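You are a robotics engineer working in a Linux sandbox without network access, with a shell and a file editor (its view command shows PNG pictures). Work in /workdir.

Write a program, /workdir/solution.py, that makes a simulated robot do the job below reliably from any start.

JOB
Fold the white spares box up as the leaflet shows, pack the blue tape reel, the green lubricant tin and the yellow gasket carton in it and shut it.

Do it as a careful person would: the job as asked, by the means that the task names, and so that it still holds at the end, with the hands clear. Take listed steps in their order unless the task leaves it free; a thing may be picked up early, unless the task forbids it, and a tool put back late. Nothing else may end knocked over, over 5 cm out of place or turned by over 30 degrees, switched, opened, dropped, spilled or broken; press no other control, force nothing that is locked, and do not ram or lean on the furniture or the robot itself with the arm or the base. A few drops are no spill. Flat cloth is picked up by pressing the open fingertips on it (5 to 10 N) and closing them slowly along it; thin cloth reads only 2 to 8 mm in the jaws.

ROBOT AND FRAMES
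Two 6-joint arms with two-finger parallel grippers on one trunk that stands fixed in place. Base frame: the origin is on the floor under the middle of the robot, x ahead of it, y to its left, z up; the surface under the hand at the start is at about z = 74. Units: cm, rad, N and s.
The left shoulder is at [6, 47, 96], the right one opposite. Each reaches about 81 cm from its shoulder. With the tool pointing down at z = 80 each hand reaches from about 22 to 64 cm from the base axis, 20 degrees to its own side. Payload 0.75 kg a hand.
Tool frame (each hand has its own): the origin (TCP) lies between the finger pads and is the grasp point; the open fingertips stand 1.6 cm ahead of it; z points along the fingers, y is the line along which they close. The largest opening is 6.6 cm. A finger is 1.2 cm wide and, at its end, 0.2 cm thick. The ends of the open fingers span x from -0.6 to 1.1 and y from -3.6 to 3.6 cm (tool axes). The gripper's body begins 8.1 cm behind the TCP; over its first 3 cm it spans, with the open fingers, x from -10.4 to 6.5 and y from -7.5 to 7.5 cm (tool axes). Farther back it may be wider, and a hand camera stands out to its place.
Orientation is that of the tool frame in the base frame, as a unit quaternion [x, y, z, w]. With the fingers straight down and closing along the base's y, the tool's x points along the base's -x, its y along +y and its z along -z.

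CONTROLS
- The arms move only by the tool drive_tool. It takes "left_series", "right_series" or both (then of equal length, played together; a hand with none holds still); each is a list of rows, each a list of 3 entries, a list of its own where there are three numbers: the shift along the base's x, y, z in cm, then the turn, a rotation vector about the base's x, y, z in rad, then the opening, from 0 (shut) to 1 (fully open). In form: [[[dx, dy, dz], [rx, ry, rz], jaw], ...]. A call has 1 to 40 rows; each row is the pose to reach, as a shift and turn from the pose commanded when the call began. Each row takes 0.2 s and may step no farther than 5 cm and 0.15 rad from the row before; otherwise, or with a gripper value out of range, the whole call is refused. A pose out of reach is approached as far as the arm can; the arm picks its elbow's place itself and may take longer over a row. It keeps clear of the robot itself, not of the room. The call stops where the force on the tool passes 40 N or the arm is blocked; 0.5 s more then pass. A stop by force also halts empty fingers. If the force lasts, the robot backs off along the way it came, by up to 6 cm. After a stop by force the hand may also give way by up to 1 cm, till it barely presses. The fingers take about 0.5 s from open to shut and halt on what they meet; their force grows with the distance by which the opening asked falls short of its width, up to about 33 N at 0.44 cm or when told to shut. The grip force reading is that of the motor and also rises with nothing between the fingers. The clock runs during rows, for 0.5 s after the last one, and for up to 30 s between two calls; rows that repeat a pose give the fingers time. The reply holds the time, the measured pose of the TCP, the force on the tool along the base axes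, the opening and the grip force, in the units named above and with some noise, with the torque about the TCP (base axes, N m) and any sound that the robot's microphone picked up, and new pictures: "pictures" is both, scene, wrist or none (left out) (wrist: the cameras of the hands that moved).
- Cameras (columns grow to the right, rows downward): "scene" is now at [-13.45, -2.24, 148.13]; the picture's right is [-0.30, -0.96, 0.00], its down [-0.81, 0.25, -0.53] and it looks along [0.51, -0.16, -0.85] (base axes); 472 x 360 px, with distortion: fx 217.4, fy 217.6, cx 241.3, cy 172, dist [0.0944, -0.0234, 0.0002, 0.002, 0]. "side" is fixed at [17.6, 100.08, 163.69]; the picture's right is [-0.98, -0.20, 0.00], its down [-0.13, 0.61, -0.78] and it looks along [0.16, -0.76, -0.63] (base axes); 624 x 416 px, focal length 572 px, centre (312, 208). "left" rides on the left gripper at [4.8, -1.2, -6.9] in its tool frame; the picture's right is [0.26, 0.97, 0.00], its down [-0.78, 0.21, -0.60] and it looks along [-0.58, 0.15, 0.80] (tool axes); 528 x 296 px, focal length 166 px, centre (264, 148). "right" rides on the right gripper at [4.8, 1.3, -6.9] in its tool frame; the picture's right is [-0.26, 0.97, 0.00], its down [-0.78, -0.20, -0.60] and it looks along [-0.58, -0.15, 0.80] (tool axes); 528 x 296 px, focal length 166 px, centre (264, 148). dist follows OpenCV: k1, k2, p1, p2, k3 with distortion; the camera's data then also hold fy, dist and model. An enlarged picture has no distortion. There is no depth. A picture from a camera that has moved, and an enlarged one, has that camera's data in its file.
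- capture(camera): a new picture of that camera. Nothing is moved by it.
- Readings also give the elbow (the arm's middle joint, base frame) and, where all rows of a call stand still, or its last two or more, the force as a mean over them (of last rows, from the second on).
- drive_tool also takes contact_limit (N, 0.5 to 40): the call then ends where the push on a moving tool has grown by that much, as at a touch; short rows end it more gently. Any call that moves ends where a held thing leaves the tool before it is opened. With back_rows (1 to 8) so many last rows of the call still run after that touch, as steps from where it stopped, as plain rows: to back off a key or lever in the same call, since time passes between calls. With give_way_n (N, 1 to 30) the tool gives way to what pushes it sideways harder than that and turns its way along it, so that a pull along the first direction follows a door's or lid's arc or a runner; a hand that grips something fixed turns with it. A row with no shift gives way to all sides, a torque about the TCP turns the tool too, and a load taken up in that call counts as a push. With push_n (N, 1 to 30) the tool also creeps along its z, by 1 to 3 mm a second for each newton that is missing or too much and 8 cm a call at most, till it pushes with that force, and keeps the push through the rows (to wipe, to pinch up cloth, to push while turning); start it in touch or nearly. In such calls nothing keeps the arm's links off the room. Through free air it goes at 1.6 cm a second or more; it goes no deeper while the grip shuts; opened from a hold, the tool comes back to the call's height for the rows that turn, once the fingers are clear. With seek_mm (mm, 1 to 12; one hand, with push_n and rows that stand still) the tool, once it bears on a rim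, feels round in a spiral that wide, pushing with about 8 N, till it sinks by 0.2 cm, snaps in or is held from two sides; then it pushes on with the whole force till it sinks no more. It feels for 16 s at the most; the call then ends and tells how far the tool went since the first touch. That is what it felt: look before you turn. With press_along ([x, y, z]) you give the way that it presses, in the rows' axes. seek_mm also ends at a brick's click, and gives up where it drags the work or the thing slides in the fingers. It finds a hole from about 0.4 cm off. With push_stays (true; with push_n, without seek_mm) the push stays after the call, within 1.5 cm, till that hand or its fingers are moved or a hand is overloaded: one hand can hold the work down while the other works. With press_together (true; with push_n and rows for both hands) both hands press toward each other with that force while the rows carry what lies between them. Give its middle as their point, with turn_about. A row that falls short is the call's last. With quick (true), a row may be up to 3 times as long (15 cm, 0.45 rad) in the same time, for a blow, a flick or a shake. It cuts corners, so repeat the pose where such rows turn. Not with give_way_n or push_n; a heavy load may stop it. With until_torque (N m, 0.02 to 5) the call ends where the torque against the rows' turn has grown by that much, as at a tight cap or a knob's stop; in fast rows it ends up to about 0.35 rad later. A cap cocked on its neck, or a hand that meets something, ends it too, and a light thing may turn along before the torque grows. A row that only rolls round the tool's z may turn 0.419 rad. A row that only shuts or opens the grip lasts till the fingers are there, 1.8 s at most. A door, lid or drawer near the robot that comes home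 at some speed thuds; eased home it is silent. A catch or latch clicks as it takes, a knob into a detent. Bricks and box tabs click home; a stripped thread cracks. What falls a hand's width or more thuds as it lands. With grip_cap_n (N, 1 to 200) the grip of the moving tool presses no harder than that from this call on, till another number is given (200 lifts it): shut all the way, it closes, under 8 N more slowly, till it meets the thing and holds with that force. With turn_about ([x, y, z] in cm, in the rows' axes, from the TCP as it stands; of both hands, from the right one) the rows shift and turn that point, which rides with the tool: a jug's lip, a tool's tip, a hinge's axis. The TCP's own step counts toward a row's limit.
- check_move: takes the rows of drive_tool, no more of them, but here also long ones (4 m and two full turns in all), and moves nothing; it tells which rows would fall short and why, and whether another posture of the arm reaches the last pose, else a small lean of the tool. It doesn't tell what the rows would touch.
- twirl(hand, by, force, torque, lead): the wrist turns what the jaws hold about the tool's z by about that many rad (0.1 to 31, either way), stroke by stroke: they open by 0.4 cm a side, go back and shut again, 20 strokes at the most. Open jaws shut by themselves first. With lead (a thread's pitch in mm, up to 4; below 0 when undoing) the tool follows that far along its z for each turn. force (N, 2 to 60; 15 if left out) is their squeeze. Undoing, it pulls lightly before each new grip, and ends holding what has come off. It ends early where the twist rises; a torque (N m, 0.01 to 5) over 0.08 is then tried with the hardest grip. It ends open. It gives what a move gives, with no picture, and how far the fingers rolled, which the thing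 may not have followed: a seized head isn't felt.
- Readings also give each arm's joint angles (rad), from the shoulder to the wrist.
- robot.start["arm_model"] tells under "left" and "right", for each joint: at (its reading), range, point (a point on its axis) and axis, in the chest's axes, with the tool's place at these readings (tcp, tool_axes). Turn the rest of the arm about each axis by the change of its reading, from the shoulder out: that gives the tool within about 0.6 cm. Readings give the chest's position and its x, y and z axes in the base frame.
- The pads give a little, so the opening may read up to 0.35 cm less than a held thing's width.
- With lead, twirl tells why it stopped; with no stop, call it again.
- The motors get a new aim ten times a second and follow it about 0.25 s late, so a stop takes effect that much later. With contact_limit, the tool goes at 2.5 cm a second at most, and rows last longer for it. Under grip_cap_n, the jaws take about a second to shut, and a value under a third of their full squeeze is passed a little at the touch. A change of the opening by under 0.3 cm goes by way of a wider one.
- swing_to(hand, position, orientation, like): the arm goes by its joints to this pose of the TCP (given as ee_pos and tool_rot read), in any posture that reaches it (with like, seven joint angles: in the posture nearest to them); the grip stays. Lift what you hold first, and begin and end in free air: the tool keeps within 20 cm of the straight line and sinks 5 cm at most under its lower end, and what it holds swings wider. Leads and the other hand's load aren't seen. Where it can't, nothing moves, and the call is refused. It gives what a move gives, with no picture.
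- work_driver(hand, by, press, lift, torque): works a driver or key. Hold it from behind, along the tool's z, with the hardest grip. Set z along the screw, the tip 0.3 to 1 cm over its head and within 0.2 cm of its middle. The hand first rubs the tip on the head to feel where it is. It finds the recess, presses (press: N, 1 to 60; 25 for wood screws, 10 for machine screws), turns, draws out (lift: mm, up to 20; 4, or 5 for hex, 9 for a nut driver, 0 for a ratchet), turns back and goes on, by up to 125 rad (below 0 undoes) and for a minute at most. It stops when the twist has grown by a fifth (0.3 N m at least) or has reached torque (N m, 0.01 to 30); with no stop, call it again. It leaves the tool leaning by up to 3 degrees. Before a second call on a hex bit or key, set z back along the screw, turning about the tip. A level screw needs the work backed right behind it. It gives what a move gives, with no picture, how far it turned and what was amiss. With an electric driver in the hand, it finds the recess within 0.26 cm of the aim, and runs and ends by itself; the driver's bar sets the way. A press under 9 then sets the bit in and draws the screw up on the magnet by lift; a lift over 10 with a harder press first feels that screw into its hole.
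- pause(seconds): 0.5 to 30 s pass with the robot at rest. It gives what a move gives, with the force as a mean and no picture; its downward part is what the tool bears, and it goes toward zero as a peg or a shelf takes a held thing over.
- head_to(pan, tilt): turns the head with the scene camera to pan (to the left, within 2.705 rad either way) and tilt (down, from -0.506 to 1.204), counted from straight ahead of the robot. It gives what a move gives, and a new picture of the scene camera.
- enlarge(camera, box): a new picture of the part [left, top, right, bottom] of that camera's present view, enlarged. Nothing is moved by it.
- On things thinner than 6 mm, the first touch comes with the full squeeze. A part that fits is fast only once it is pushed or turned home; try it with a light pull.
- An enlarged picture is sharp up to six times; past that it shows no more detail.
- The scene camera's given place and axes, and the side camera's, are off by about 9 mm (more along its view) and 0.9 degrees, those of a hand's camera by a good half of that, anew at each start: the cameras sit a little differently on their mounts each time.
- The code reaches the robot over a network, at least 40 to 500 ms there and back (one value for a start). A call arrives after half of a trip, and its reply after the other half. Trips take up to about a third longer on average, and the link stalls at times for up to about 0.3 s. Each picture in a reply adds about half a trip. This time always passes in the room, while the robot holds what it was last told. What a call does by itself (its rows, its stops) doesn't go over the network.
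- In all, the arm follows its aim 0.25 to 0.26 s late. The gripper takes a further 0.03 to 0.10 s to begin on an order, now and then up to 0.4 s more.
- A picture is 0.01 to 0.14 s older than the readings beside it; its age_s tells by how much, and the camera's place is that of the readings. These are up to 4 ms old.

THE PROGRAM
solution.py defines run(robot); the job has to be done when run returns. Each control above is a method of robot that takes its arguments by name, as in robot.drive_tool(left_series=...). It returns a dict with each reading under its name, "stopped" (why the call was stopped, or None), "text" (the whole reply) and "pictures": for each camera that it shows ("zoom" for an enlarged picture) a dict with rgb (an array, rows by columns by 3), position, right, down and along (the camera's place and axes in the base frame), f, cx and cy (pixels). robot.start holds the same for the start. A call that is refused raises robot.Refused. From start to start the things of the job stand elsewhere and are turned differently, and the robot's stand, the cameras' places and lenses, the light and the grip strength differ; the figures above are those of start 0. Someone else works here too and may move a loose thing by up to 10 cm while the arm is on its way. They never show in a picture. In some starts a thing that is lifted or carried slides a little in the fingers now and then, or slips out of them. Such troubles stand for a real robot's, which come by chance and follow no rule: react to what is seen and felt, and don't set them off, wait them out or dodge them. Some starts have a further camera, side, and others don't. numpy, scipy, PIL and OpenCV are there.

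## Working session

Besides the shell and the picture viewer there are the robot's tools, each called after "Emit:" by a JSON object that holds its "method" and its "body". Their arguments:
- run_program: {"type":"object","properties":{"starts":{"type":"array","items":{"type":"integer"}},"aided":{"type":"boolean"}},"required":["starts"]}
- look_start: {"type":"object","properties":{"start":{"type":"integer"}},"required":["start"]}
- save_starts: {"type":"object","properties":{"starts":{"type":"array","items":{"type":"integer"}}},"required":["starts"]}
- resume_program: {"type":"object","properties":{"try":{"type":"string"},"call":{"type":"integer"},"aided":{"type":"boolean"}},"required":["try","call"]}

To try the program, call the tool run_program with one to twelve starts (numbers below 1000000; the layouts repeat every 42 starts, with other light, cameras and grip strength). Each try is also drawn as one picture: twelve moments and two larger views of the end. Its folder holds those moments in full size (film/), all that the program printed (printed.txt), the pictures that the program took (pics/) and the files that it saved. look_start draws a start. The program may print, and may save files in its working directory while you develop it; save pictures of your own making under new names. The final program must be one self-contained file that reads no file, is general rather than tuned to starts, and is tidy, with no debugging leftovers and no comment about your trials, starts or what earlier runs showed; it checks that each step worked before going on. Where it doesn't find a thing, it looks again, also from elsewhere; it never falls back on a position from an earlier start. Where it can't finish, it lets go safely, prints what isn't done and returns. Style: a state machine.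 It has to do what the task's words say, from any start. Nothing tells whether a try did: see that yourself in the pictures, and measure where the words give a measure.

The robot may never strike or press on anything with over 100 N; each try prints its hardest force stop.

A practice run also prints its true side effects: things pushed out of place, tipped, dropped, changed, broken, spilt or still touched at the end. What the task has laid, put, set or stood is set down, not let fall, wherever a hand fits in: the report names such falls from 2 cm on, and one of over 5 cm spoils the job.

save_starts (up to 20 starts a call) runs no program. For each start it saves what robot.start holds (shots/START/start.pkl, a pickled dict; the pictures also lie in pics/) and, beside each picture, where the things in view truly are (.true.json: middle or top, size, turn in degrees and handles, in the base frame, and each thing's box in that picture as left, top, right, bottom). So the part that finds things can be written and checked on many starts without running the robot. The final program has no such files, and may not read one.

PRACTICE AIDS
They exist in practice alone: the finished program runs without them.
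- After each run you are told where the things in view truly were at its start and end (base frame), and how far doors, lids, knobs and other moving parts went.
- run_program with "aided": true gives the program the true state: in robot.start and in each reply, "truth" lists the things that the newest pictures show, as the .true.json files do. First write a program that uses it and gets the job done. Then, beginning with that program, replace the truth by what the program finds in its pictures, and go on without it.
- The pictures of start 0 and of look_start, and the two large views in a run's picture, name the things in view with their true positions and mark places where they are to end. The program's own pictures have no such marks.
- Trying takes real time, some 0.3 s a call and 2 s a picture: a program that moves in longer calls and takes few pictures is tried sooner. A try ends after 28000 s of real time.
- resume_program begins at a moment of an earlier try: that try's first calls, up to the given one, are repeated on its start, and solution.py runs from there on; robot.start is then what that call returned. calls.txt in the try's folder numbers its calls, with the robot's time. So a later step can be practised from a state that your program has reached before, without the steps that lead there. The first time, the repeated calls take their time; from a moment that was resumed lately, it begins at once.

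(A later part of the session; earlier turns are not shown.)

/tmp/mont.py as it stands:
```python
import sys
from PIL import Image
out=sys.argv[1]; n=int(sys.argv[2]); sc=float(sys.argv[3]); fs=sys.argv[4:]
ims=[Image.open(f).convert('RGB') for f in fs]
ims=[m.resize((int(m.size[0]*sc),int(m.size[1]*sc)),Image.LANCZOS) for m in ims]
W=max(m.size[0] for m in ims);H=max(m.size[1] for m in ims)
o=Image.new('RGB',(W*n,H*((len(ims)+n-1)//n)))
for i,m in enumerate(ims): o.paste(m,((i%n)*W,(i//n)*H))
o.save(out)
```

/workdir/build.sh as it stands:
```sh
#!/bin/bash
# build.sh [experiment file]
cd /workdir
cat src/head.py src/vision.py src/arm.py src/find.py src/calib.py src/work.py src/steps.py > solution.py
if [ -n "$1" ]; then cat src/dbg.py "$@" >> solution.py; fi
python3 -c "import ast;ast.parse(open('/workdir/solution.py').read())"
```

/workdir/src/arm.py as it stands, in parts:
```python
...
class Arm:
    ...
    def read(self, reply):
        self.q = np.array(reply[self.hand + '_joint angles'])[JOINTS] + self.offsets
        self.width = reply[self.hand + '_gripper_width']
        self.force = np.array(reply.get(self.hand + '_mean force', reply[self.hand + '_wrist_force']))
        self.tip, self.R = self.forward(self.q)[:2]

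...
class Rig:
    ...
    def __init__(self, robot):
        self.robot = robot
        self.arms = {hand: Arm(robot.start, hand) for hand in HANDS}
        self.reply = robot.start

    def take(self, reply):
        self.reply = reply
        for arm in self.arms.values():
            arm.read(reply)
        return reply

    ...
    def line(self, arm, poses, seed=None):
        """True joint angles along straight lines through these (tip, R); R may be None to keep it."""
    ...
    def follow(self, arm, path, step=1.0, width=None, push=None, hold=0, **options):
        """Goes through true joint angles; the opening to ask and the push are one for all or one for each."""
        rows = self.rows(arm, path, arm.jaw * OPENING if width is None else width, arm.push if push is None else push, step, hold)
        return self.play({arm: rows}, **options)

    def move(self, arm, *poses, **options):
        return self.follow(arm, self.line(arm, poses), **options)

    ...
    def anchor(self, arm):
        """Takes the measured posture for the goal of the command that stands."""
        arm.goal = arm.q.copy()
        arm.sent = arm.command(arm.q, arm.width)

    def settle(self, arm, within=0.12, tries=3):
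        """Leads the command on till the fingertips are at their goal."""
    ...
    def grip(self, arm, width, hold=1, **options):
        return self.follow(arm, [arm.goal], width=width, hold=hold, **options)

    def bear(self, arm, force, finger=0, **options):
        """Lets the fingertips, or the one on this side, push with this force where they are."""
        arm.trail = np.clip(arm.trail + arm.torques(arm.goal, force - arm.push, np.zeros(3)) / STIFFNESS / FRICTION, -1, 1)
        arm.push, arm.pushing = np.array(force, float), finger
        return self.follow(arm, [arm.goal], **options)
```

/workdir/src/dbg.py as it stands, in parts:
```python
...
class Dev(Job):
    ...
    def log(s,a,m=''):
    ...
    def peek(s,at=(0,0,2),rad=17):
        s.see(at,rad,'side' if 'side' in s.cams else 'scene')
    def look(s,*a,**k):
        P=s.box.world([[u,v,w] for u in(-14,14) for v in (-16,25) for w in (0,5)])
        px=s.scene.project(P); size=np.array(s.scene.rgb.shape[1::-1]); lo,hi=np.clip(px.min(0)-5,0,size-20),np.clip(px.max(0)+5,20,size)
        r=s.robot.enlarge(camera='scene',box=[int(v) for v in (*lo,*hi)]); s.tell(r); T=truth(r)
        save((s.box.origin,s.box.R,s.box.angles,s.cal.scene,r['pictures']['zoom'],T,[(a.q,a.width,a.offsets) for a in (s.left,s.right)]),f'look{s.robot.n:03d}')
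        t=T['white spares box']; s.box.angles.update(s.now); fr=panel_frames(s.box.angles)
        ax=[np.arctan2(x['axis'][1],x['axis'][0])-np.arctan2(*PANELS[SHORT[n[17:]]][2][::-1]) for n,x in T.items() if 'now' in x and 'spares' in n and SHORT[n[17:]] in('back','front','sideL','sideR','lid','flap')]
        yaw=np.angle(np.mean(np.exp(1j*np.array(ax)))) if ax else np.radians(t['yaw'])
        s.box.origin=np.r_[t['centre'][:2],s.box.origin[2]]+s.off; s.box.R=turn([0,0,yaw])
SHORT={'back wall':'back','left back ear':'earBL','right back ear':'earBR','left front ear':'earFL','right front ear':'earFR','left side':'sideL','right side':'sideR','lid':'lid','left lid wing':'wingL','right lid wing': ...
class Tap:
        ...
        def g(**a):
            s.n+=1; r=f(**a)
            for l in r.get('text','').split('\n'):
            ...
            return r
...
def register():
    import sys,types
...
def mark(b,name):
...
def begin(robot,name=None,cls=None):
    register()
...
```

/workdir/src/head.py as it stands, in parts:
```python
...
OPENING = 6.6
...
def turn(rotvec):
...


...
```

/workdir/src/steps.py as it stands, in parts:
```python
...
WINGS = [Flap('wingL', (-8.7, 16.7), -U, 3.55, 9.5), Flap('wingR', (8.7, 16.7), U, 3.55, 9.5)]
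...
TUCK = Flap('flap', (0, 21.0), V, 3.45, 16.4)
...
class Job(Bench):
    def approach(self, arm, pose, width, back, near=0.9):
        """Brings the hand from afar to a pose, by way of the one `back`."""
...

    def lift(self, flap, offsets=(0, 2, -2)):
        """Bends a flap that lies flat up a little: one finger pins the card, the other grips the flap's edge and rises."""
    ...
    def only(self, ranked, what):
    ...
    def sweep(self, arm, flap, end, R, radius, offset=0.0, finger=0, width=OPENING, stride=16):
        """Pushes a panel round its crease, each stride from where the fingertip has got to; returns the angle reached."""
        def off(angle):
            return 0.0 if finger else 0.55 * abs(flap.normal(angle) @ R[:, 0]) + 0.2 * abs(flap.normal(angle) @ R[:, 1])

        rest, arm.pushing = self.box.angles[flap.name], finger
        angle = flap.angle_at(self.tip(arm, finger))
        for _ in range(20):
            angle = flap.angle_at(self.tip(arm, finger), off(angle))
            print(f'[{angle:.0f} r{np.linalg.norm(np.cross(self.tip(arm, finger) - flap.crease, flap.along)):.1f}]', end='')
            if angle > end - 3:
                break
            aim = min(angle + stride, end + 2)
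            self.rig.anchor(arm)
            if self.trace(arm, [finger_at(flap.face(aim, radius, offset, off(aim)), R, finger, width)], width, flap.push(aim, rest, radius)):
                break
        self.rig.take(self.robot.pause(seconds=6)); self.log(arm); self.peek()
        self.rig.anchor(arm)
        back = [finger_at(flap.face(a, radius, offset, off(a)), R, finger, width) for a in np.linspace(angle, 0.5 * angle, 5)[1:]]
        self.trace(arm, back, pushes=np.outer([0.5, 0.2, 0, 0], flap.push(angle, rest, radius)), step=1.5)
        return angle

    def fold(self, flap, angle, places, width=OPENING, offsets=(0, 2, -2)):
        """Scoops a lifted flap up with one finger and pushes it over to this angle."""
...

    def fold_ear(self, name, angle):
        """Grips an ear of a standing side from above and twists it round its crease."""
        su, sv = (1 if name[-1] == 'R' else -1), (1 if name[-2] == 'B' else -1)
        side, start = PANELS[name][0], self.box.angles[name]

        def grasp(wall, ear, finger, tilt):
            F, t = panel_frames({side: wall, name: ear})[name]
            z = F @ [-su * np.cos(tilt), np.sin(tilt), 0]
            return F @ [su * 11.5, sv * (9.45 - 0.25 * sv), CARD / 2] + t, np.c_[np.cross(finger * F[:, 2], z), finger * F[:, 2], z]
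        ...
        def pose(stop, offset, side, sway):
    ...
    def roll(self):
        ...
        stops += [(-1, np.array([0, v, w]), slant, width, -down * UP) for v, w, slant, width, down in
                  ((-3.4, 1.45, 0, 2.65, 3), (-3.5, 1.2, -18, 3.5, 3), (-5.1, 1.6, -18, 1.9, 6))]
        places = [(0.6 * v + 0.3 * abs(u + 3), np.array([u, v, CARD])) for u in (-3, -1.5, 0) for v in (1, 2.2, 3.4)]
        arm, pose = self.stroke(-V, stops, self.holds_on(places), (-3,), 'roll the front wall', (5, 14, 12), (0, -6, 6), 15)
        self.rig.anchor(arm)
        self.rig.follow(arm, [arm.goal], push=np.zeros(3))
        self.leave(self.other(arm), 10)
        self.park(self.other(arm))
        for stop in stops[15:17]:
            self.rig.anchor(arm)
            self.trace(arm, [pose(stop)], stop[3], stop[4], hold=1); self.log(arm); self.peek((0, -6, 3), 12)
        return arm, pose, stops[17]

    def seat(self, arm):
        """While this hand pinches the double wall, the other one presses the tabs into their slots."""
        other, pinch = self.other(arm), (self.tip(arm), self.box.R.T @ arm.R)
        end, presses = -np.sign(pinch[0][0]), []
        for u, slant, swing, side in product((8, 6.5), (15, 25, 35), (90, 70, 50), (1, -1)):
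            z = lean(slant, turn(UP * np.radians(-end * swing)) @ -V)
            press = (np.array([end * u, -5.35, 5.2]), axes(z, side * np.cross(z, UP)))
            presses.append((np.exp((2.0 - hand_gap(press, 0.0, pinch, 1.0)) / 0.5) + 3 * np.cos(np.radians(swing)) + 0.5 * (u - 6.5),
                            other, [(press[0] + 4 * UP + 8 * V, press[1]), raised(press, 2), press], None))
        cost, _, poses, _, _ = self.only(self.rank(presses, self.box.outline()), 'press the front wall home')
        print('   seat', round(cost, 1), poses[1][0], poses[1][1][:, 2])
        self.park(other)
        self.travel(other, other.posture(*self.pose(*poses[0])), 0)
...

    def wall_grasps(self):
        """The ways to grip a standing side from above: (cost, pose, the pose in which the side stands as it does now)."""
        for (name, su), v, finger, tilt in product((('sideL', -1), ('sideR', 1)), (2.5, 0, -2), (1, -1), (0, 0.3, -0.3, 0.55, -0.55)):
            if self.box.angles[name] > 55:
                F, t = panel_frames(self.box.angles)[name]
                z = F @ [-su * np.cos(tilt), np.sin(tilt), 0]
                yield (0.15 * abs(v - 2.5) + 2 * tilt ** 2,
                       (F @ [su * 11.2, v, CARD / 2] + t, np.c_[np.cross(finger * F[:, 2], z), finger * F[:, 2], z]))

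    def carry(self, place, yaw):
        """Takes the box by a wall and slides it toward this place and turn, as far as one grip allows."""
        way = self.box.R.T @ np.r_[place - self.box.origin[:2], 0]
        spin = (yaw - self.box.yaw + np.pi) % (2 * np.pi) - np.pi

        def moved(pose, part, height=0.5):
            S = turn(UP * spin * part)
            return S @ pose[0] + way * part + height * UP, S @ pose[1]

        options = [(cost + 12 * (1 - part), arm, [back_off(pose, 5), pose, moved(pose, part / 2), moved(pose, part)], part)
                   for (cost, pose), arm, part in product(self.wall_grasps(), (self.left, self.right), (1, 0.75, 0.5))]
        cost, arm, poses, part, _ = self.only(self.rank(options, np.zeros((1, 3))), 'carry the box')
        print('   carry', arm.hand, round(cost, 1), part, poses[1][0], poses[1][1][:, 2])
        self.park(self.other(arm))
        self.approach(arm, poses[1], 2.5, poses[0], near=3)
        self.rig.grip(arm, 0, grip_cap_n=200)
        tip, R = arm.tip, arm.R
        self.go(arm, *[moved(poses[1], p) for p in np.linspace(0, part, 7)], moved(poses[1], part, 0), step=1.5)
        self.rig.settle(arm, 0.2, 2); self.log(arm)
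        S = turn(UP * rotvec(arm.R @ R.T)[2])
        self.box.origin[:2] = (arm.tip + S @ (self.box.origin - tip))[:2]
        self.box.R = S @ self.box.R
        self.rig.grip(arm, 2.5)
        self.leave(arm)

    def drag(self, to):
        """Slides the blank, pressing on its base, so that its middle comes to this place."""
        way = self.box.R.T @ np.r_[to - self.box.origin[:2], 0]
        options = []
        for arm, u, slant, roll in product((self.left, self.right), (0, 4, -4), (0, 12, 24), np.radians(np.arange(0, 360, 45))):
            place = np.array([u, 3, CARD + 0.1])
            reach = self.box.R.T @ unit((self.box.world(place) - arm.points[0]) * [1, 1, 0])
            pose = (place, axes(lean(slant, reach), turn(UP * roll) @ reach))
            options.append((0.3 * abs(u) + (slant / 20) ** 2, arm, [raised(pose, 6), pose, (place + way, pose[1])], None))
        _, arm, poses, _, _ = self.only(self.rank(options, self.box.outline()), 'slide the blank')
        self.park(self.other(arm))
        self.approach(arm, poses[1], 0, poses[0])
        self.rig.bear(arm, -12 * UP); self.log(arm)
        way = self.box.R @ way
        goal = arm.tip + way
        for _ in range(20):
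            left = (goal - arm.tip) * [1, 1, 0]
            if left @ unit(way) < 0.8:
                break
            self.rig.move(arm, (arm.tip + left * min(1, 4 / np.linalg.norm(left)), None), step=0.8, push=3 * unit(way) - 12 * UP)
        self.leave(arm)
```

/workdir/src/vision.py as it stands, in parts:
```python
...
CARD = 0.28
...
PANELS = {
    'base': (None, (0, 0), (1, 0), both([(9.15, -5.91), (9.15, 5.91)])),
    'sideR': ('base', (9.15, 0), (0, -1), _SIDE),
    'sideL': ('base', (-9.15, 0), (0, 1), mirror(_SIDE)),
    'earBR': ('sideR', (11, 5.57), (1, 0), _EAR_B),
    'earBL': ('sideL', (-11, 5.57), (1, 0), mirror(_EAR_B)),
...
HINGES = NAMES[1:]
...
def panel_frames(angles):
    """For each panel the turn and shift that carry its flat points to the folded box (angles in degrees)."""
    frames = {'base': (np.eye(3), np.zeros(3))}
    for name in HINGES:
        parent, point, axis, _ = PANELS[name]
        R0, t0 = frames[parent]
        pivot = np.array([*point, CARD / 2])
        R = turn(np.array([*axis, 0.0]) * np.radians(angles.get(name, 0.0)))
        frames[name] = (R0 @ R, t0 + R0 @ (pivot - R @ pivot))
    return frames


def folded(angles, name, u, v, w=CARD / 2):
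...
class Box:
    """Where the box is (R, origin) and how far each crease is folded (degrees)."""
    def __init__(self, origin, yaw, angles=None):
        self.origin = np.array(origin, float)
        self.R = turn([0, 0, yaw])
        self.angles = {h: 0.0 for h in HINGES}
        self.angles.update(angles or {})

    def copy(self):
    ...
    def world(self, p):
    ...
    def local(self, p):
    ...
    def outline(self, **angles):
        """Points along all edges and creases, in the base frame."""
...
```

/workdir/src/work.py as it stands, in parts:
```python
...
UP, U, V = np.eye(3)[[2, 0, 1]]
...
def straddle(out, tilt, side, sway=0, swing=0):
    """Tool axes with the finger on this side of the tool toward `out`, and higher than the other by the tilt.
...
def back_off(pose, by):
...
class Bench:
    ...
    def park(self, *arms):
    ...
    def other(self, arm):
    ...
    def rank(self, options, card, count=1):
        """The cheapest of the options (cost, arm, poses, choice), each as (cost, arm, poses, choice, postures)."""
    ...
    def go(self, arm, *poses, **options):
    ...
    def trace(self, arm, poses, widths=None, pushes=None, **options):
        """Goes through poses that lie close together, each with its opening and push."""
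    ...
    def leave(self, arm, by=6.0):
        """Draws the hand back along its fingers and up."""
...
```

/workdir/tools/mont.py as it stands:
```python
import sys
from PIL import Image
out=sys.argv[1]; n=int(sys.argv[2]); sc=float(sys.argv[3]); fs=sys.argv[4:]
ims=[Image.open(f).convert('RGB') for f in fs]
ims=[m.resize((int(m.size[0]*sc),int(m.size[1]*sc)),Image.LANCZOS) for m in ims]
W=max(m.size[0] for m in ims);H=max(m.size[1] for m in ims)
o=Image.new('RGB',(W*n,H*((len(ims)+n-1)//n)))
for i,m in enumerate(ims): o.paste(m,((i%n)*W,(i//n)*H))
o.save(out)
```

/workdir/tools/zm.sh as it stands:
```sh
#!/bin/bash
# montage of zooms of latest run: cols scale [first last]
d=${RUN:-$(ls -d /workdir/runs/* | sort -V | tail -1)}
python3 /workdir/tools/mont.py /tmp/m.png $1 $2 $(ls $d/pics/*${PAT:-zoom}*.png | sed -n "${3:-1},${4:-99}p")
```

```bash
cd /workdir; python3 - <<'E'
s=open('src/vision.py').read()
s=s.replace('''    """For each panel the turn and shift that carry its flat points to the folded box (angles in degrees)."""
    frames = {'base': (np.eye(3), np.zeros(3))}
''','''    """For each panel the turn and shift that carry its flat points to the folded box; 'tilt' tips it over its back crease."""
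    R, pivot = turn([-np.radians(angles.get('tilt', 0.0)), 0, 0]), np.array([*PANELS['back'][1], CARD / 2])
    frames = {'base': (R, pivot - R @ pivot)}
''')
s=s.replace("self.angles = {h: 0.0 for h in HINGES}","self.angles = dict.fromkeys(HINGES + ['tilt'], 0.0)")
open('src/vision.py','w').write(s)
s=open('src/steps.py').read()
a=s.index("    def wall_grasps"); b=s.index("    def drag(self")
new='''    def wall_grasps(self):
        """The ways to grip a standing wall over its top edge: (cost, pose with the tray flat on the table)."""
        for (name, su), v, finger, tilt in product((('sideL', -1), ('sideR', 1)), (2.5, 0, -2), (1, -1), (0, 0.3, -0.3, 0.55, -0.55)):
            if self.box.angles[name] > 55:
                F, t = panel_frames({name: self.box.angles[name]})[name]
                z = F @ [-su * np.cos(tilt), np.sin(tilt), 0]
                yield (0.15 * abs(v - 2.5) + 2 * tilt ** 2,
                       (F @ [su * 11.2, v, CARD / 2] + t, np.c_[np.cross(finger * F[:, 2], z), finger * F[:, 2], z]))
        if self.box.angles['front'] > 85:
            for u, finger, sway in product((0, 4, -4), (1, -1), (0, 15, -15, 30, -30)):
                yield 0.1 * abs(u) + (sway / 25) ** 2, (np.array([u, -5.58, 2.0]), straddle(V, 0, finger, sway))

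    def held_at(self, grasp, place, yaw, tilt, height=0.0):
        """Where a grasp on the tray is with the box at this place, turn and tilt."""
        F, t = panel_frames({'tilt': tilt})['base']
        there = Box([*place, self.box.origin[2] + height], yaw)
        return self.box.local(there.world(F @ grasp[0] + t)), self.box.R.T @ there.R @ F @ grasp[1]

    def take_wall(self, ways, what, grasps=None):
        """Grips a wall so that the box can be led along one of the ways: (cost, [(place, turn, tilt), ...])."""
        now = (self.box.origin[:2], self.box.yaw, self.box.angles['tilt'])
        options = [(cost + more, arm, [back_off(self.held_at(grasp, *now), 5)] + [self.held_at(grasp, *state) for state in [now] + way], (grasp, way))
                   for (cost, grasp), arm, (more, way) in product(grasps or self.wall_grasps(), (self.left, self.right), ways)]
        cost, arm, poses, (grasp, way), _ = self.only(self.rank(options, np.zeros((1, 3))), what)
        print('   ', what, arm.hand, round(cost, 1), grasp[0], grasp[1][:, 2], way[-1])
        self.park(self.other(arm))
        self.approach(arm, poses[1], 3.0, poses[0], near=3)
        self.rig.grip(arm, 0, grip_cap_n=200)
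        return arm, grasp, way

    def let_go(self, arm, grasp, tilt):
        """Takes the box's place from the hand that holds it, and leaves it."""
        self.rig.settle(arm, 0.2, 2); self.log(arm)
        F, t = panel_frames({'tilt': tilt})['base']
        across = arm.R @ grasp[1].T @ U
        self.box.R = turn(UP * np.arctan2(across[1], across[0]))
        self.box.origin[:2] = (arm.tip - self.box.R @ (F @ grasp[0] + t))[:2]
        self.box.angles['tilt'] = tilt
        self.rig.grip(arm, 3.0)
        self.rig.move(arm, (arm.tip - 4.5 * arm.R[:, 2], None), step=2, push=np.zeros(3))

    def carry(self, place, yaw, tilt=None):
        """Takes the box by a wall and slides it toward this place, turn and tilt, as far as one grip allows."""
        was = np.r_[self.box.origin[:2], self.box.yaw, self.box.angles['tilt']]
        change = np.r_[place, yaw, was[3] if tilt is None else tilt] - was
        change[2] = (change[2] + np.pi) % (2 * np.pi) - np.pi

        def state(part):
            at = was + part * change
            return at[:2], at[2], was[3] + min(1.0, 2 * part) * change[3]

        arm, grasp, way = self.take_wall([(12 * (1 - part), [state(part / 2), state(part)]) for part in (1, 0.75, 0.5)], 'carry the box')
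        part = np.linalg.norm(np.r_[way[-1][0], way[-1][1]] - was[:3]) / max(np.linalg.norm(change[:3]), 1e-6) or 1.0
        self.go(arm, *[self.held_at(grasp, *state(p), 0.5) for p in np.linspace(0, part, 9)], self.held_at(grasp, *way[-1]), step=1.5)
        self.let_go(arm, grasp, way[-1][2])

    def raise_back(self):
        """Tips the tray over its back crease till the back wall is square to it; the box then rests on its lid."""
        place, yaw = self.box.origin[:2].copy(), self.box.yaw
        grasps = [g for g in self.wall_grasps() if g[1][0][1] < -5]
        arm, grasp, _ = self.take_wall([(0, [(place, yaw, tilt) for tilt in (30, 60, 90)])], 'tip the box', grasps)
        for first, last in ((0, 30), (30, 60), (60, 90)):
            self.rig.anchor(arm)
            self.trace(arm, [self.held_at(grasp, place, yaw, tilt) for tilt in np.linspace(first, last, 4)[1:]], pushes=-8 * UP, step=1.5)
            self.log(arm); self.peek((0, 8, 4))
        self.rig.take(self.robot.pause(seconds=4))
        self.rig.anchor(arm)
        self.trace(arm, [self.held_at(grasp, place, yaw, tilt) for tilt in (80, 70, 60, 50)], pushes=np.outer([4, 2, 0, 0], -UP), step=1.5)
        self.box.angles['back'] = 50
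        self.let_go(arm, grasp, 50)

'''
open('src/steps.py','w').write(s[:a]+new+s[b:])
s=open('src/dbg.py').read()
s=s.replace("""        s.box.origin=np.r_[t['centre'][:2],s.box.origin[2]]+s.off; s.box.R=turn([0,0,yaw])""","""        s.box.R=turn([0,0,yaw]); s.box.angles['tilt']=s.box.angles['back'] if t['tilt']>20 else 0
        s.box.origin=np.r_[(t['centre']-s.box.R@folded(s.box.angles,'base',0,0))[:2],s.box.origin[2]]+s.off""")
open('src/dbg.py','w').write(s)
E
cat > /tmp/t.py <<'E'
exec(open('/workdir/tools/feas.py').read())
A=dict(sideL=90,sideR=90,earFL=90,earFR=90,earBL=80,earBR=85,front=90,top=80,inner=100)
print('tip')
for yaw in (20,0,-20,-45):
    print(yaw,[[cost(lambda p:p.raise_back(),x,y,yaw,**A) for y in (-3,2,7)] for x in (31,35,39)])
def places(f): return [(0.1*abs(d-6),f.crease*[1,1,0]-d*f.out+a*f.along+CARD*UP) for d in (5,7,9) for a in (-3,0,3) ]
T=dict(A,back=52,tilt=52)
print('flap')
for yaw in (30,0,-20,-45):
  for x in (30,34,38):
    o=[]
    for y in (-5,2,9):
        c=np.array([x,y])-(turn(UP*np.radians(yaw))@[0,21,0])[:2]+[0,10]
        o+=[cost(lambda p:p.fold(TUCK,170,places(TUCK)),*c,yaw,**dict(T,flap=15))+cost(lambda p:p.lift(TUCK),*c,yaw,**T)+str(c.round())]
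    print(yaw,x,o,flush=True)
E
time python3 /tmp/t.py
```

```text
tip
20 [['  -  ', ' 5.7l', ' 2.8l'], ['  -  ', '10.5l', ' 2.5l'], ['  -  ', '  -  ', ' 1.7l']]
0 [['15.5l', ' 2.3l', ' 1.8l'], ['15.9l', ' 2.3l', ' 1.9l'], ['  -  ', ' 2.7l', ' 1.9l']]
-20 [[' 4.2l', ' 1.8l', ' 1.5l'], [' 2.5l', ' 1.6l', ' 1.4l'], [' 2.9l', ' 1.9l', ' 1.4l']]
-45 [[' 4.2l', ' 3.6l', ' 2.9l'], [' 2.5l', ' 2.0l', ' 1.8l'], [' 2.8l', ' 2.4l', ' 2.2l']]
flap
30 30 ['10.3l 2.5r[ 40. -13.]', ' 9.8l 0.8l[40. -6.]', '11.3l 0.3l[40.  1.]']
30 34 [' 5.4l 2.6r[ 44. -13.]', ' 6.3l 3.8l[44. -6.]', ' 6.9l 0.2l[44.  1.]']
30 38 [' 5.5l 3.6r[ 48. -13.]', ' 5.4l  -  [48. -6.]', ' 6.6l 0.6l[48.  1.]']
0 30 ['21.7l 3.3r[ 30. -16.]', '18.8l 0.4l[30. -9.]', '  -   0.3l[30. -2.]']
0 34 [' 5.6l 4.9r[ 34. -16.]', ' 7.5l 0.8l[34. -9.]', '  -   0.3l[34. -2.]']
0 38 [' 4.7l  -  [ 38. -16.]', ' 5.4l 1.7l[38. -9.]', '13.6l 0.4l[38. -2.]']
-20 30 [' 2.3l21.3l[ 23. -15.]', ' 2.1l 1.3l[23. -8.]', '15.5l 1.3l[23. -1.]']
-20 34 [' 2.4l 4.5l[ 27. -15.]', ' 2.5l 0.5l[27. -8.]', '  -   0.4l[27. -1.]']
-20 38 [' 3.0l 4.9l[ 31. -15.]', ' 5.3l 0.7l[31. -8.]', '  -   0.4l[31. -1.]']
-45 30 [' 2.0l24.3l[ 15. -10.]', ' 2.1l22.2l[15. -3.]', ' 2.9l22.2l[15.  4.]']
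-45 34 [' 1.8l 1.8l[ 19. -10.]', ' 1.8l 0.9l[19. -3.]', ' 3.4l 1.0l[19.  4.]']
-45 38 [' 2.2l 0.9l[ 23. -10.]', ' 1.7l 0.5l[23. -3.]', ' 4.3l 0.6l[23.  4.]']
real	1m19.254s
user	1m17.699s
sys	0m0.127s
```

```bash
cd /workdir; cat > /tmp/t.py <<'E'
exec(open('/workdir/tools/feas.py').read())
A=dict(sideL=90,sideR=90,earFL=90,earFR=90,earBL=80,earBR=85,front=90,top=80,inner=100)
def places(f): return [(0.1*abs(d-6),f.crease*[1,1,0]-d*f.out+a*f.along+CARD*UP) for d in ((5,7,9) if f is TUCK else (5,8,11)) for a in ((-3,0,3) if f is TUCK else (-2,1)) ]
T=dict(A,back=52,tilt=52)
for yaw in eval(sys.argv[1]):
  b=Box([0,0,74],np.radians(yaw),T); x0=20.0-b.outline()[:,0].min()
  for x in (x0,x0+3):
    for y in (-3,2,7):
        print(yaw,round(x,1),y,[cost(lambda p:p.fold(f,170,places(f),offsets=(0,2,-2) if f is TUCK else (0,)),x,y,yaw,**dict(T,**{f.name:15}))+cost(lambda p:p.lift(f,(0,)),x,y,yaw,**T) for f in (TUCK,*WINGS)],flush=True)
E
(python3 /tmp/t.py "(-35,-65)" > /tmp/a.txt & python3 /tmp/t.py "(-50,-80,-90)" > /tmp/b.txt; wait); cat /tmp/a.txt /tmp/b.txt
```

```text
-35 28.2 -3 [' 7.7l 0.5l', '  -   0.3l', '  -   4.1l']
-35 28.2 2 ['  -   0.5l', '  -   0.2l', '  -   7.5l']
-35 28.2 7 ['  -   0.6l', '  -   0.3l', '  -   5.7l']
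-35 31.2 -3 ['20.4l 0.6l', '  -   0.4l', '  -    -  ']
-35 31.2 2 ['  -   0.5l', '  -   0.2l', '  -   9.2l']
-35 31.2 7 ['  -   0.6l', '  -   0.2l', '  -   7.5l']
-65 25.1 -3 [' 6.0l 0.9l', ' 2.9l  -  ', ' 1.8r  -  ']
-65 25.1 2 [' 4.2l 0.6l', ' 3.2l 0.7l', ' 2.3r  -  ']
-65 25.1 7 [' 4.0l 0.7l', ' 4.6l 0.2l', ' 4.6r 2.4l']
-65 28.1 -3 [' 8.4l 2.3l', ' 2.9l  -  ', ' 2.2r  -  ']
-65 28.1 2 [' 7.4l 0.7l', ' 4.5l 2.3l', ' 2.8r  -  ']
-65 28.1 7 [' 8.8l 0.7l', '18.6l 0.4l', ' 5.9r 6.8l']
-50 26.9 -3 [' 1.9l 0.6l', ' 5.2l 1.0l', ' 4.4r  -  ']
-50 26.9 2 [' 3.0l 0.6l', '12.6l 0.2l', ' 7.3r 4.9l']
-50 26.9 7 ['  -   0.6l', '  -   0.2l', '  -   4.0l']
-50 29.9 -3 [' 2.8l 0.7l', ' 3.3l  -  ', ' 5.6r  -  ']
-50 29.9 2 ['24.1l 0.6l', '17.0l 0.4l', '  -    -  ']
-50 29.9 7 ['  -   0.6l', '  -   0.2l', '  -   3.4l']
-80 22.9 -3 ['  -   3.9l', ' 2.2l  -  ', ' 1.6r  -  ']
-80 22.9 2 ['  -   1.0l', ' 2.2l 2.8l', ' 1.6r  -  ']
-80 22.9 7 [' 6.6l 0.8l', ' 2.3l 0.4l', ' 1.6r 4.0l']
-80 25.9 -3 ['  -    -  ', ' 2.0l  -  ', ' 1.6r  -  ']
-80 25.9 2 ['  -   2.5l', ' 2.2l  -  ', ' 1.5r  -  ']
-80 25.9 7 ['  -   0.7l', ' 2.3l 0.9l', ' 1.7r  -  ']
-90 21.4 -3 ['  -   2.3r', ' 1.8l  -  ', ' 1.8r 2.9r']
-90 21.4 2 ['  -   2.6l', ' 1.8l 4.3l', ' 1.8r  -  ']
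-90 21.4 7 ['  -   0.8l', ' 2.0l 0.6l', ' 1.8r 4.4l']
-90 24.4 -3 ['  -   4.0r', ' 1.7l  -  ', ' 1.8r  -  ']
-90 24.4 2 ['  -    -  ', ' 1.7l  -  ', ' 1.7r  -  ']
-90 24.4 7 ['  -   1.3l', ' 2.0l 1.4l', ' 1.7r  -  ']
```

```bash
cd /workdir; cat > /tmp/t.py <<'E'
exec(open('/workdir/tools/feas.py').read())
A=dict(sideL=90,sideR=90,earFL=90,earFR=90,earBL=80,earBR=85,front=90,top=80,inner=100)
def places(f): return [(0.1*abs(d-6),f.crease*[1,1,0]-d*f.out+a*f.along+CARD*UP) for d in ((5,7,9) if f is TUCK else (5,8,11)) for a in ((-3,0,3) if f is TUCK else (-2,1)) ]
T=dict(A,back=52,tilt=52)
for yaw in eval(sys.argv[1]):
  for xl in ((36,40) if yaw<70 else (31,35)):
    for yl in (2,8):
        x,y=np.array([xl,yl])-(turn(UP*np.radians(yaw))@[0,16,0])[:2]
        o=Box([x,y,74],np.radians(yaw),T).outline()
        print(yaw,xl,yl,o[:,0].max().round(),o[:,1].min().round(),[cost(lambda p:p.fold(f,170,places(f),offsets=(0,2,-2) if f is TUCK else (0,)),x,y,yaw,**dict(T,**{f.name:15}))+cost(lambda p:p.lift(f,(0,)),x,y,yaw,**T) for f in (TUCK,*WINGS)],flush=True)
E
(python3 /tmp/t.py "(35,65)" > /tmp/a.txt & python3 /tmp/t.py "(50,80,90)" > /tmp/b.txt; wait); cat /tmp/a.txt /tmp/b.txt
```

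```text
35 36 2 53.0 -17.0 [' 6.6l 3.7r', '  -   5.4l', ' 3.4l 0.7l']
35 36 8 53.0 -11.0 [' 5.6l 2.6l', '  -   5.3l', ' 2.5l 0.6l']
35 40 2 57.0 -17.0 [' 7.5l  -  ', '  -   1.1l', ' 4.4l 1.1l']
35 40 8 57.0 -11.0 [' 6.2l  -  ', '  -   0.6l', ' 3.2l 0.6l']
65 36 2 56.0 -14.0 ['  -   2.8r', ' 4.3r 3.2l', ' 1.8l 1.1l']
65 36 8 56.0 -8.0 ['  -   1.4l', ' 4.8r 0.8l', ' 1.8l 0.5l']
65 40 2 60.0 -14.0 [' 9.9l  -  ', ' 3.4r  -  ', ' 1.7l 2.4l']
65 40 8 60.0 -8.0 ['11.3l  -  ', ' 3.7r 0.9l', ' 1.6l 0.6l']
50 36 2 55.0 -16.0 ['16.1l 2.3r', '  -   1.4l', ' 2.1l 0.8l']
50 36 8 55.0 -10.0 ['16.1l 2.2l', '  -   0.8l', ' 1.7l 0.5l']
50 40 2 59.0 -16.0 [' 6.5l 3.4r', '12.1r 2.4l', ' 2.2l 1.7l']
50 40 8 59.0 -10.0 [' 3.8l  -  ', '19.1r 0.6l', ' 1.7l 0.6l']
80 31 2 50.0 -10.0 ['  -    -  ', ' 3.2r  -  ', ' 2.0l 0.6l']
80 31 8 50.0 -4.0 ['  -    -  ', ' 3.3r 1.8l', ' 2.1l 0.3l']
80 35 2 54.0 -10.0 ['  -   4.2l', ' 2.7r  -  ', ' 1.7l 1.3l']
80 35 8 54.0 -4.0 ['  -   1.0l', ' 3.0r 0.9l', ' 1.9l 0.4l']
90 31 2 48.0 -10.0 ['  -    -  ', ' 2.3r 4.9r', ' 2.2l 0.7l']
90 31 8 48.0 -4.0 ['  -    -  ', ' 2.4r 1.5l', ' 2.2l 0.3l']
90 35 2 52.0 -10.0 ['  -   3.0l', ' 2.0r  -  ', ' 2.0l 1.7l']
90 35 8 52.0 -4.0 ['  -   0.8l', ' 2.1r 1.3l', ' 2.1l 0.4l']
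```

```bash
cd /workdir; python3 - <<'E'
s=open('src/steps.py').read()
a=s.index("        self.park(self.other(arm))\n        for stop in stops[15:17]"); b=s.index("    def wall_grasps")
new='''        for stop in stops[15:17]:
            self.rig.anchor(arm)
            self.trace(arm, [pose(stop)], stop[3], stop[4], hold=1); self.log(arm); self.peek((0, -6, 3), 12)
        self.bear(arm, -6 * UP)
        self.rig.grip(arm, 0, hold=12, grip_cap_n=200); self.log(arm); self.peek((0, -6, 3), 12)
        self.rig.anchor(arm)
        self.bear(arm, -15 * UP, hold=2)
        clicks = self.rig.clicks
        for force in (14, 9, 6):
            self.rig.grip(arm, 0, hold=3, grip_cap_n=force); self.log(arm); self.peek((0, -6, 3), 12)
            if self.rig.clicks > clicks:
                break
        self.rig.anchor(arm)
        self.rig.follow(arm, [arm.goal], push=np.zeros(3), width=OPENING, hold=2)
        self.leave(arm)

'''
s=s[:a]+new+s[b:]
s=s.replace('''        self.rig.take(self.robot.pause(seconds=6)); self.log(arm); self.peek()
''','''        self.rig.take(self.robot.pause(seconds=6)); self.log(arm); self.peek(flap.crease)
''')
s=s.replace('''    def fold_ear(self''','''    def fold_on_lid(self, flap):
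        """Folds a wing or the tuck flap flat onto the lid, which lies on the table."""
        inward, along = ((5, 7, 9), (-3, 0, 3)) if flap is TUCK else ((5, 8, 11), (-2, 1))
        places = [(0.1 * abs(d - 6), flap.crease - d * flap.out + a * flap.along + CARD / 2 * UP) for d in inward for a in along]
        self.fold(flap, 174, places, offsets=(0, 2, -2) if flap is TUCK else (0,))

    def fold_ear(self''')
open('src/steps.py','w').write(s)
s=open('src/arm.py').read()
s=s.replace('''        self.reply = robot.start

    def take(self, reply):
        self.reply = reply
''','''        self.reply, self.clicks = robot.start, 0

    def take(self, reply):
        self.reply = reply
        self.clicks += sum(line.count('click') for line in reply.get('text', '').splitlines() if line.startswith('heard'))
''')
open('src/arm.py','w').write(s)
E
cat > /tmp/e.py <<'E'
def run(robot):
    b=begin(robot,'pinch3') if 0 else None
    register(); b,n=pickle.load(open('/workdir/cache/ck_pinch3.pkl','rb')); b.rig.clicks=0
    b.robot=b.rig.robot=Tap(robot,352); b.rig.take(robot.start)
    rig=b.rig; L,Rr=b.left,b.right; robot=b.robot
    for a in (L,Rr): a.push=np.zeros(3); rig.anchor(a)
    Rr.jaw=1.0
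    b.watch=('back','lid'); b.box.angles['tilt']=0
    b.leave(Rr); b.look(); b.park(); b.look(); mark(b,'latched')
    b.raise_back(); b.look(); mark(b,'back')
    b.carry(np.array([27,1.0]),np.radians(-52)); b.look(); print(b.box.origin,np.degrees(b.box.yaw)); mark(b,'c1')
    b.watch=('back','lid','flap')
    b.lift(TUCK); b.look(); mark(b,'tuck0')
    b.fold_on_lid(TUCK); b.look(); mark(b,'tuck')
E
./build.sh /tmp/e.py; tail -2 runs/065_start31/calls.txt
```

```text
351 759.4 s capture
352 759.6 s enlarge
```

Emit:
{"method": "resume_program", "body": {"try": "065_start31", "call": 352, "aided": true}}

```text
start 31: the program crashed; ended at 830 s after 37 calls; force stops 1, the hardest at 40 N; side effects: mf knob1 tipped; mf knob1 was pushed out of place; spares box front is still touched; spares box right side is still touched; picture: runs/066_start31/film.png
truly, at the start (base frame, cm): white spares box middle [33.6, -0.5, 74.1], turned -74.0 degrees; blue tape reel middle [49.9, -18.2, 74.8], turned -95.0 degrees; white spares box inside top [33.7, -0.5, 74.3], turned -74.0 degrees; green lubricant tin middle [34.8, -20.5, 74.9], turned -124.0 degrees; yellow gasket carton middle [58.3, -18.8, 74.9], turned 120.0 degrees; black diffuser middle [36.1, -34.2, 75.2], turned -90.0 degrees; black diffuser middle [27.3, -34.2, 75.2], turned -90.0 degrees; black diffuser middle [44.9, -34.2, 75.2], turned -90.0 degrees; white spares box back wall middle [41.3, 1.8, 74.1], turned to -0.0 degrees (shut 90.0, open 0.0); white spares box left side middle [30.4, 10.3, 74.1], turned to 0.0 degrees (shut 90.0, open 0.0); white spares box left back ear middle [38.1, 12.6, 74.1], turned to 0.0 degrees (shut 90.0, open 0.0); cream impeller middle [36.1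, -43.0, 75.0], turned -73.0 degrees; white spares box front wall middle [25.8, -2.8, 74.1], turned to -0.0 degrees (shut 90.0, open 0.0); white spares box left front ear middle [22.4, 8.0, 74.1], turned to -0.0 degrees (shut 90.0, open 0.0); white spares box wall top middle [23.4, -3.5, 74.1], turned to -0.0 degrees (shut 90.0, open 0.0); cream impeller middle [27.3, -43.0, 75.0], turned -90.0 degrees
truly, at the end (base frame, cm): white spares box middle [28.3, -0.3, 76.3], turned -48.0 degrees; blue tape reel middle [49.9, -18.2, 74.8], turned -95.0 degrees; white spares box inside top [28.4, -0.2, 76.4], turned -48.0 degrees; green lubricant tin middle [34.8, -20.5, 74.9], turned -124.0 degrees; yellow gasket carton middle [58.3, -18.8, 74.9], turned 120.0 degrees; white spares box right side middle [33.9, -6.6, 80.2], turned to 91.8 degrees (shut 90.0, open 0.0); white spares box right back ear middle [36.6, -1.1, 79.6], turned to 88.4 degrees (shut 90.0, open 0.0); white spares box back wall middle [33.9, 5.0, 77.4], turned to 32.5 degrees (shut 90.0, open 0.0); white spares box inner wall middle [24.1, -3.4, 78.5], turned to 99.0 degrees (shut 90.0, open 0.0); white spares box wall top middle [23.5, -3.4, 80.5], turned to 79.9 degrees (shut 90.0, open 0.0); white spares box front wall middle [23.6, -3.9, 78.4], turned to 89.6 degrees (shut 90.0, open 0.0); white spares box right lid wing middle [44.7, 2.3, 84.0], turned to 0.3 degrees (shut 90.0, open 0.0); white spares box lid middle [37.9, 9.7, 81.8], turned to 5.4 degrees (shut 90.0, open 0.0); white spares box left back ear middle [27.8, 8.7, 77.1], turned to 87.9 degrees (shut 90.0, open 0.0); white spares box left side middle [22.0, 6.8, 76.6], turned to 88.7 degrees (shut 90.0, open 0.0); white spares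 box lid flap middle [41.5, 14.1, 86.1], turned to 0.0 degrees (shut 90.0, open 0.0)
truly, parts that move: white spares box back wall turns from 90 (shut) to 0 (open) degrees: -0 at the start, -0 to 70.6 on the way, 32.5 at the end; white spares box left side turns from 90 (shut) to 0 (open) degrees: 0 at the start, 0 to 90.6 on the way, 88.7 at the end; white spares box left back ear turns from 90 (shut) to 0 (open) degrees: 0 at the start, 0 to 87.9 on the way, 87.9 at the end; white spares box front wall turns from 90 (shut) to 0 (open) degrees: -0 at the start, -0 to 90.7 on the way, 89.6 at the end; white spares box left front ear turns from 90 (shut) to 0 (open) degrees: -0 at the start, -0 to -0 on the way, -0 at the end; white spares box wall top turns from 90 (shut) to 0 (open) degrees: -0 at the start, -0 to 97.5 on the way, 79.9 at the end; white spares box inner wall turns from 90 (shut) to 0 (open) degrees: 54.1 at the start, 53.5 to 110.3 on the way, 99 at the end; white spares box right side turns from 90 (shut) to 0 (open) degrees: 90.3 at the start, 90.2 to 91.8 on the way, 91.8 at the end
   see ([33.0, 4.7, 74.1], 1.0, 0) sideR 90 sideL 90 earBR 86 earBL 74 front 89 top 80 inner 99
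   see ([33.0, 4.7, 74.1], 1.0, 0) 
== mark latched call 357
    tip the box left 2.1 [ 0.   -5.58  2.  ] [ 0.  0. -1.] (array([33.37,  4.49]), np.float64(0.017453292519943295), 90)
 l [-0.51 -2.77  6.47] [-0.48 -1.89  6.01] goal [ 0.   -3.11  7.5 ] F [ 4. -6.  0.] w 0.99 ff 22.9
   see ([32.6, 7.1, 76.4], 1.0, 18) back 12.2 lid 5.8
 l [-0.26  1.1  11.83] [-0.23  1.7  10.79] goal [-0.    1.78 11.02] F [ 2. -4.  9.] w 1.2 ff 23.0
   see ([32.6, 8.9, 79.7], 0.0, 43) sideL 88 earBL 78 back 22.1 lid 21.1
 l [-0.17  7.28 12.56] [-0.21  7.27 11.17] goal [-0.    7.77 11.63] F [-0.  0. 14.] w 1.39 ff 23.1
   see ([32.5, 11.9, 79.7], 1.0, 70) earBR 88 earBL 88 back 70.4 lid 4.2
 l [ 0.04 -0.38 10.52] [0.04 0.18 9.85] goal [-0.   -0.04 10.13] F [ 1. -1.  2.] w 0.87 ff 22.9
   see ([33.0, 4.9, 74.1], 3.0, 0) back 33.3 lid 5.6
== mark back call 376
    carry the box left 1.4 [9.14 2.5  2.19] [ 0.01 -0.3  -0.96] (array([27.,  1.]), np.float64(-0.9075712110370514), np.float64(0.0))
 l [ 2.86 -9.    2.69] goal [ 0.76 -9.4   2.19] F [17. -4.  6.] w 0.27 ff 23.4
   see ([28.3, -0.3, 76.3], -48.0, 11) back 32.5 lid 5.4
[28.67 -0.51 74.07] -48.42926156497884
== mark c1 call 389
Traceback (most recent call last):
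  File "solution.py", line 1436, in run
    b.lift(TUCK); b.look(); mark(b,'tuck0')
    ~~~~~~^^^^^^
  File "solution.py", line 1004, in lift
    cost, arm, poses, (pin, side, sway), _ = self.only(self.rank(options, self.box.outline()), 'lift the ' + flap.name)
                                             ~~~~~~~~~^^^^^^^^^^^^^^^^^^^^^^^^^^^^^^^^^^^^^^^^^^^^^^^^^^^^^^^^^^^^^^^^^
  File "solution.py", line 1034, in only
    raise Failed(f'no hand can reach to {what}')
sol.Failed: no hand can reach to lift the flap
```

View /workdir/runs/066_start31/film.png

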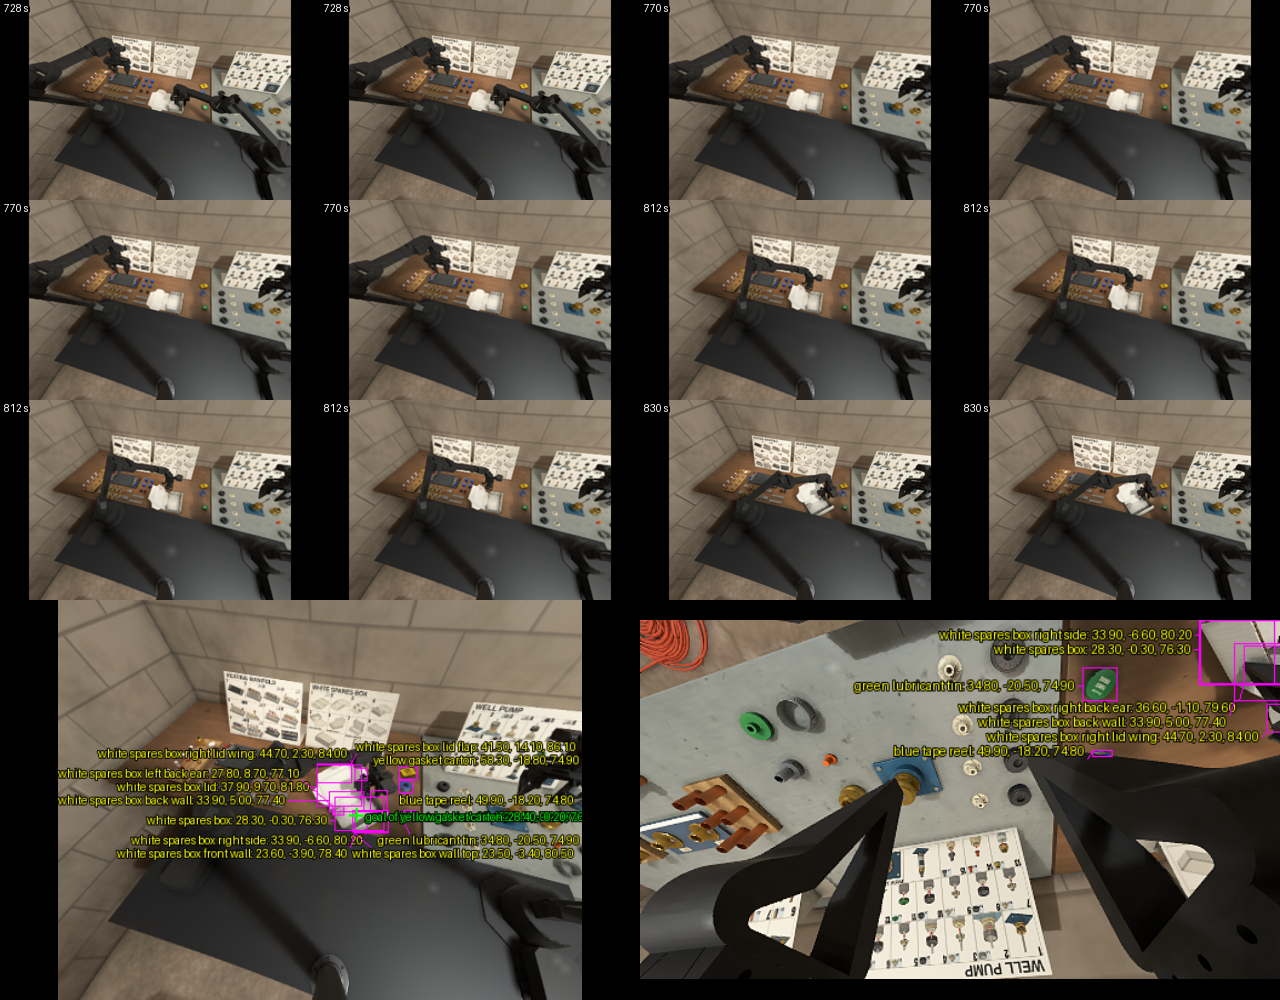

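```bash
cd /workdir; tools/zm.sh 3 0.62 1 7; ls runs/066_start31/pics | tail -30 | tr '\n' ' '
```

```text
404_zoom.json 404_zoom.png 406_zoom.json 406_zoom.png 410_zoom.json 410_zoom.png 418_zoom.json 418_zoom.png 420_zoom.json 420_zoom.png 422_zoom.json 422_zoom.png 429_zoom.json 429_zoom.png 443_zoom.json 443_zoom.png 
```

View /tmp/m.png

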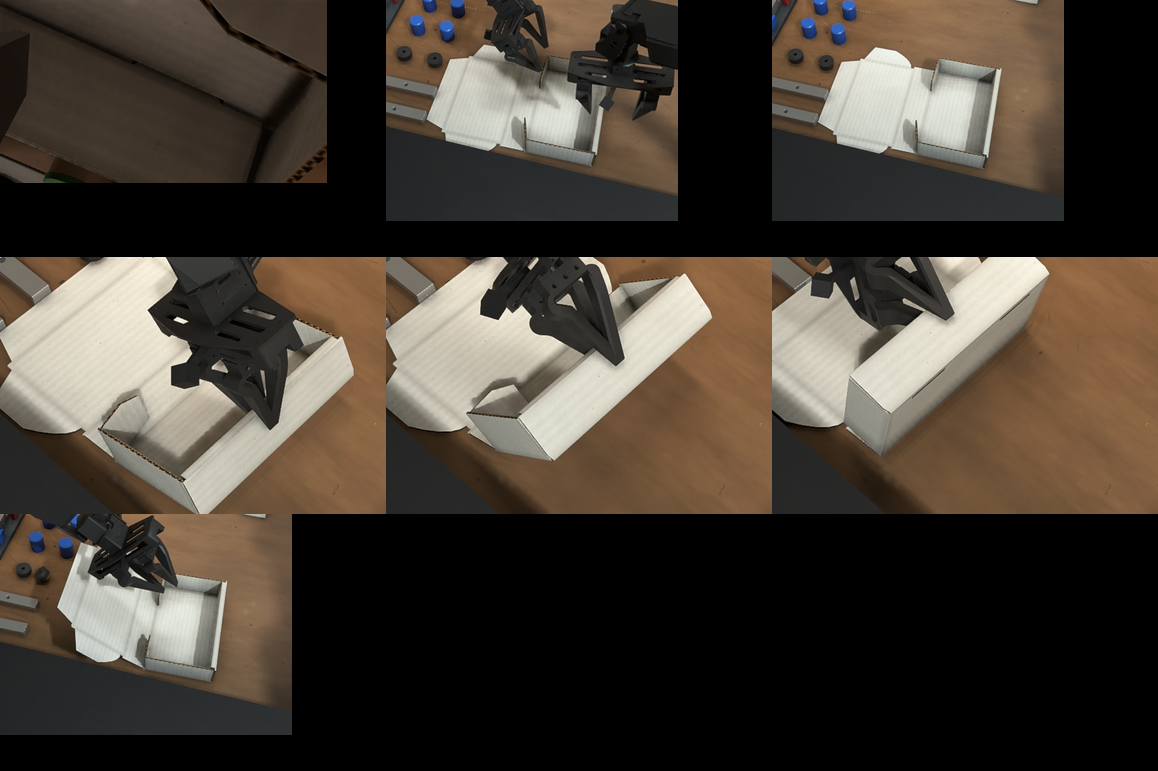

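```bash
cd /workdir; python3 - <<'E'
s=open('src/steps.py').read()
a=s.index("    def held_at"); b=s.index("    def take_wall")
s=s[:a]+'''    def held_at(self, grasp, place, yaw, tilt, ahead=0.0, height=0.0):
        """Where a grasp on the tray is with the box at this place, turn and tilt; the hand may tilt `ahead` of it."""
        F, t = panel_frames({'tilt': tilt})['base']
        there = Box([*place, self.box.origin[2] + height], yaw)
        return self.box.local(there.world(F @ grasp[0] + t)), self.box.R.T @ there.R @ turn(-U * np.radians(tilt + ahead)) @ grasp[1]

'''+s[b:]
s=s.replace("*state(p), 0.5)","*state(p), height=0.5)")
s=s.replace("""        self.rig.grip(arm, 3.0)
        self.rig.move(arm, (arm.tip - 4.5""","""        self.rig.grip(arm, 4.0)
        self.rig.move(arm, (arm.tip - 4.5""")
a=s.index("    def raise_back"); b=s.index("    def drag(self")
s=s[:a]+'''    def raise_back(self, spot, after):
        """Tips the tray over its back crease till the back wall is square to it; the box then rests on its lid."""
        grasps = [g for g in self.wall_grasps() if g[1][0][1] < -5]
        way = [(*spot, 0), (*spot, 43, 17), (*spot, 70, 20), (*spot, 92, -2), (*spot, 50), (*after, 50)]
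        arm, grasp, _ = self.take_wall([(0, way)], 'tip the box', grasps)
        self.go(arm, self.held_at(grasp, *spot, 0, height=0.3), step=1.5)
        for tilt, ahead, down, on in ((18, 12, 2, 0), (43, 17, 3, 0), (70, 20, 6, 1), (80, 10, 14, 3), (92, -2, 14, 3)):
            self.rig.anchor(arm)
            self.go(arm, self.held_at(grasp, *spot, tilt, ahead), push=turn(UP * spot[1]) @ (on * V - down * UP), step=1.5)
            self.log(arm); self.peek((0, 8, 4))
        self.rig.take(self.robot.pause(seconds=4))
        self.rig.anchor(arm)
        self.go(arm, self.held_at(grasp, *spot, 75, 8), push=np.zeros(3), step=1.5)
        self.go(arm, self.held_at(grasp, *spot, 50), self.held_at(grasp, *after, 50), step=1.5)
        self.box.angles['back'] = 50
        self.let_go(arm, grasp, 50)

'''+s[b:]
open('src/steps.py','w').write(s)
E
cat > /tmp/e.py <<'E'
def run(robot):
    b=begin(robot,'latched'); rig=b.rig; L,Rr=b.left,b.right; robot=b.robot
    for a in (L,Rr): rig.anchor(a)
    b.watch=('back','lid'); b.look()
    b.raise_back((np.array([33,0.0]),np.radians(-30)),(np.array([27,1.0]),np.radians(-52))); b.look(); print(b.box.origin,np.degrees(b.box.yaw)); mark(b,'back')
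    b.watch=('back','lid','flap')
    if b.box.angles['tilt']<20: return
    b.lift(TUCK); b.look(); mark(b,'tuck0')
    b.fold_on_lid(TUCK); b.look(); mark(b,'tuck')
E
./build.sh /tmp/e.py
```

```text
(no output)
```

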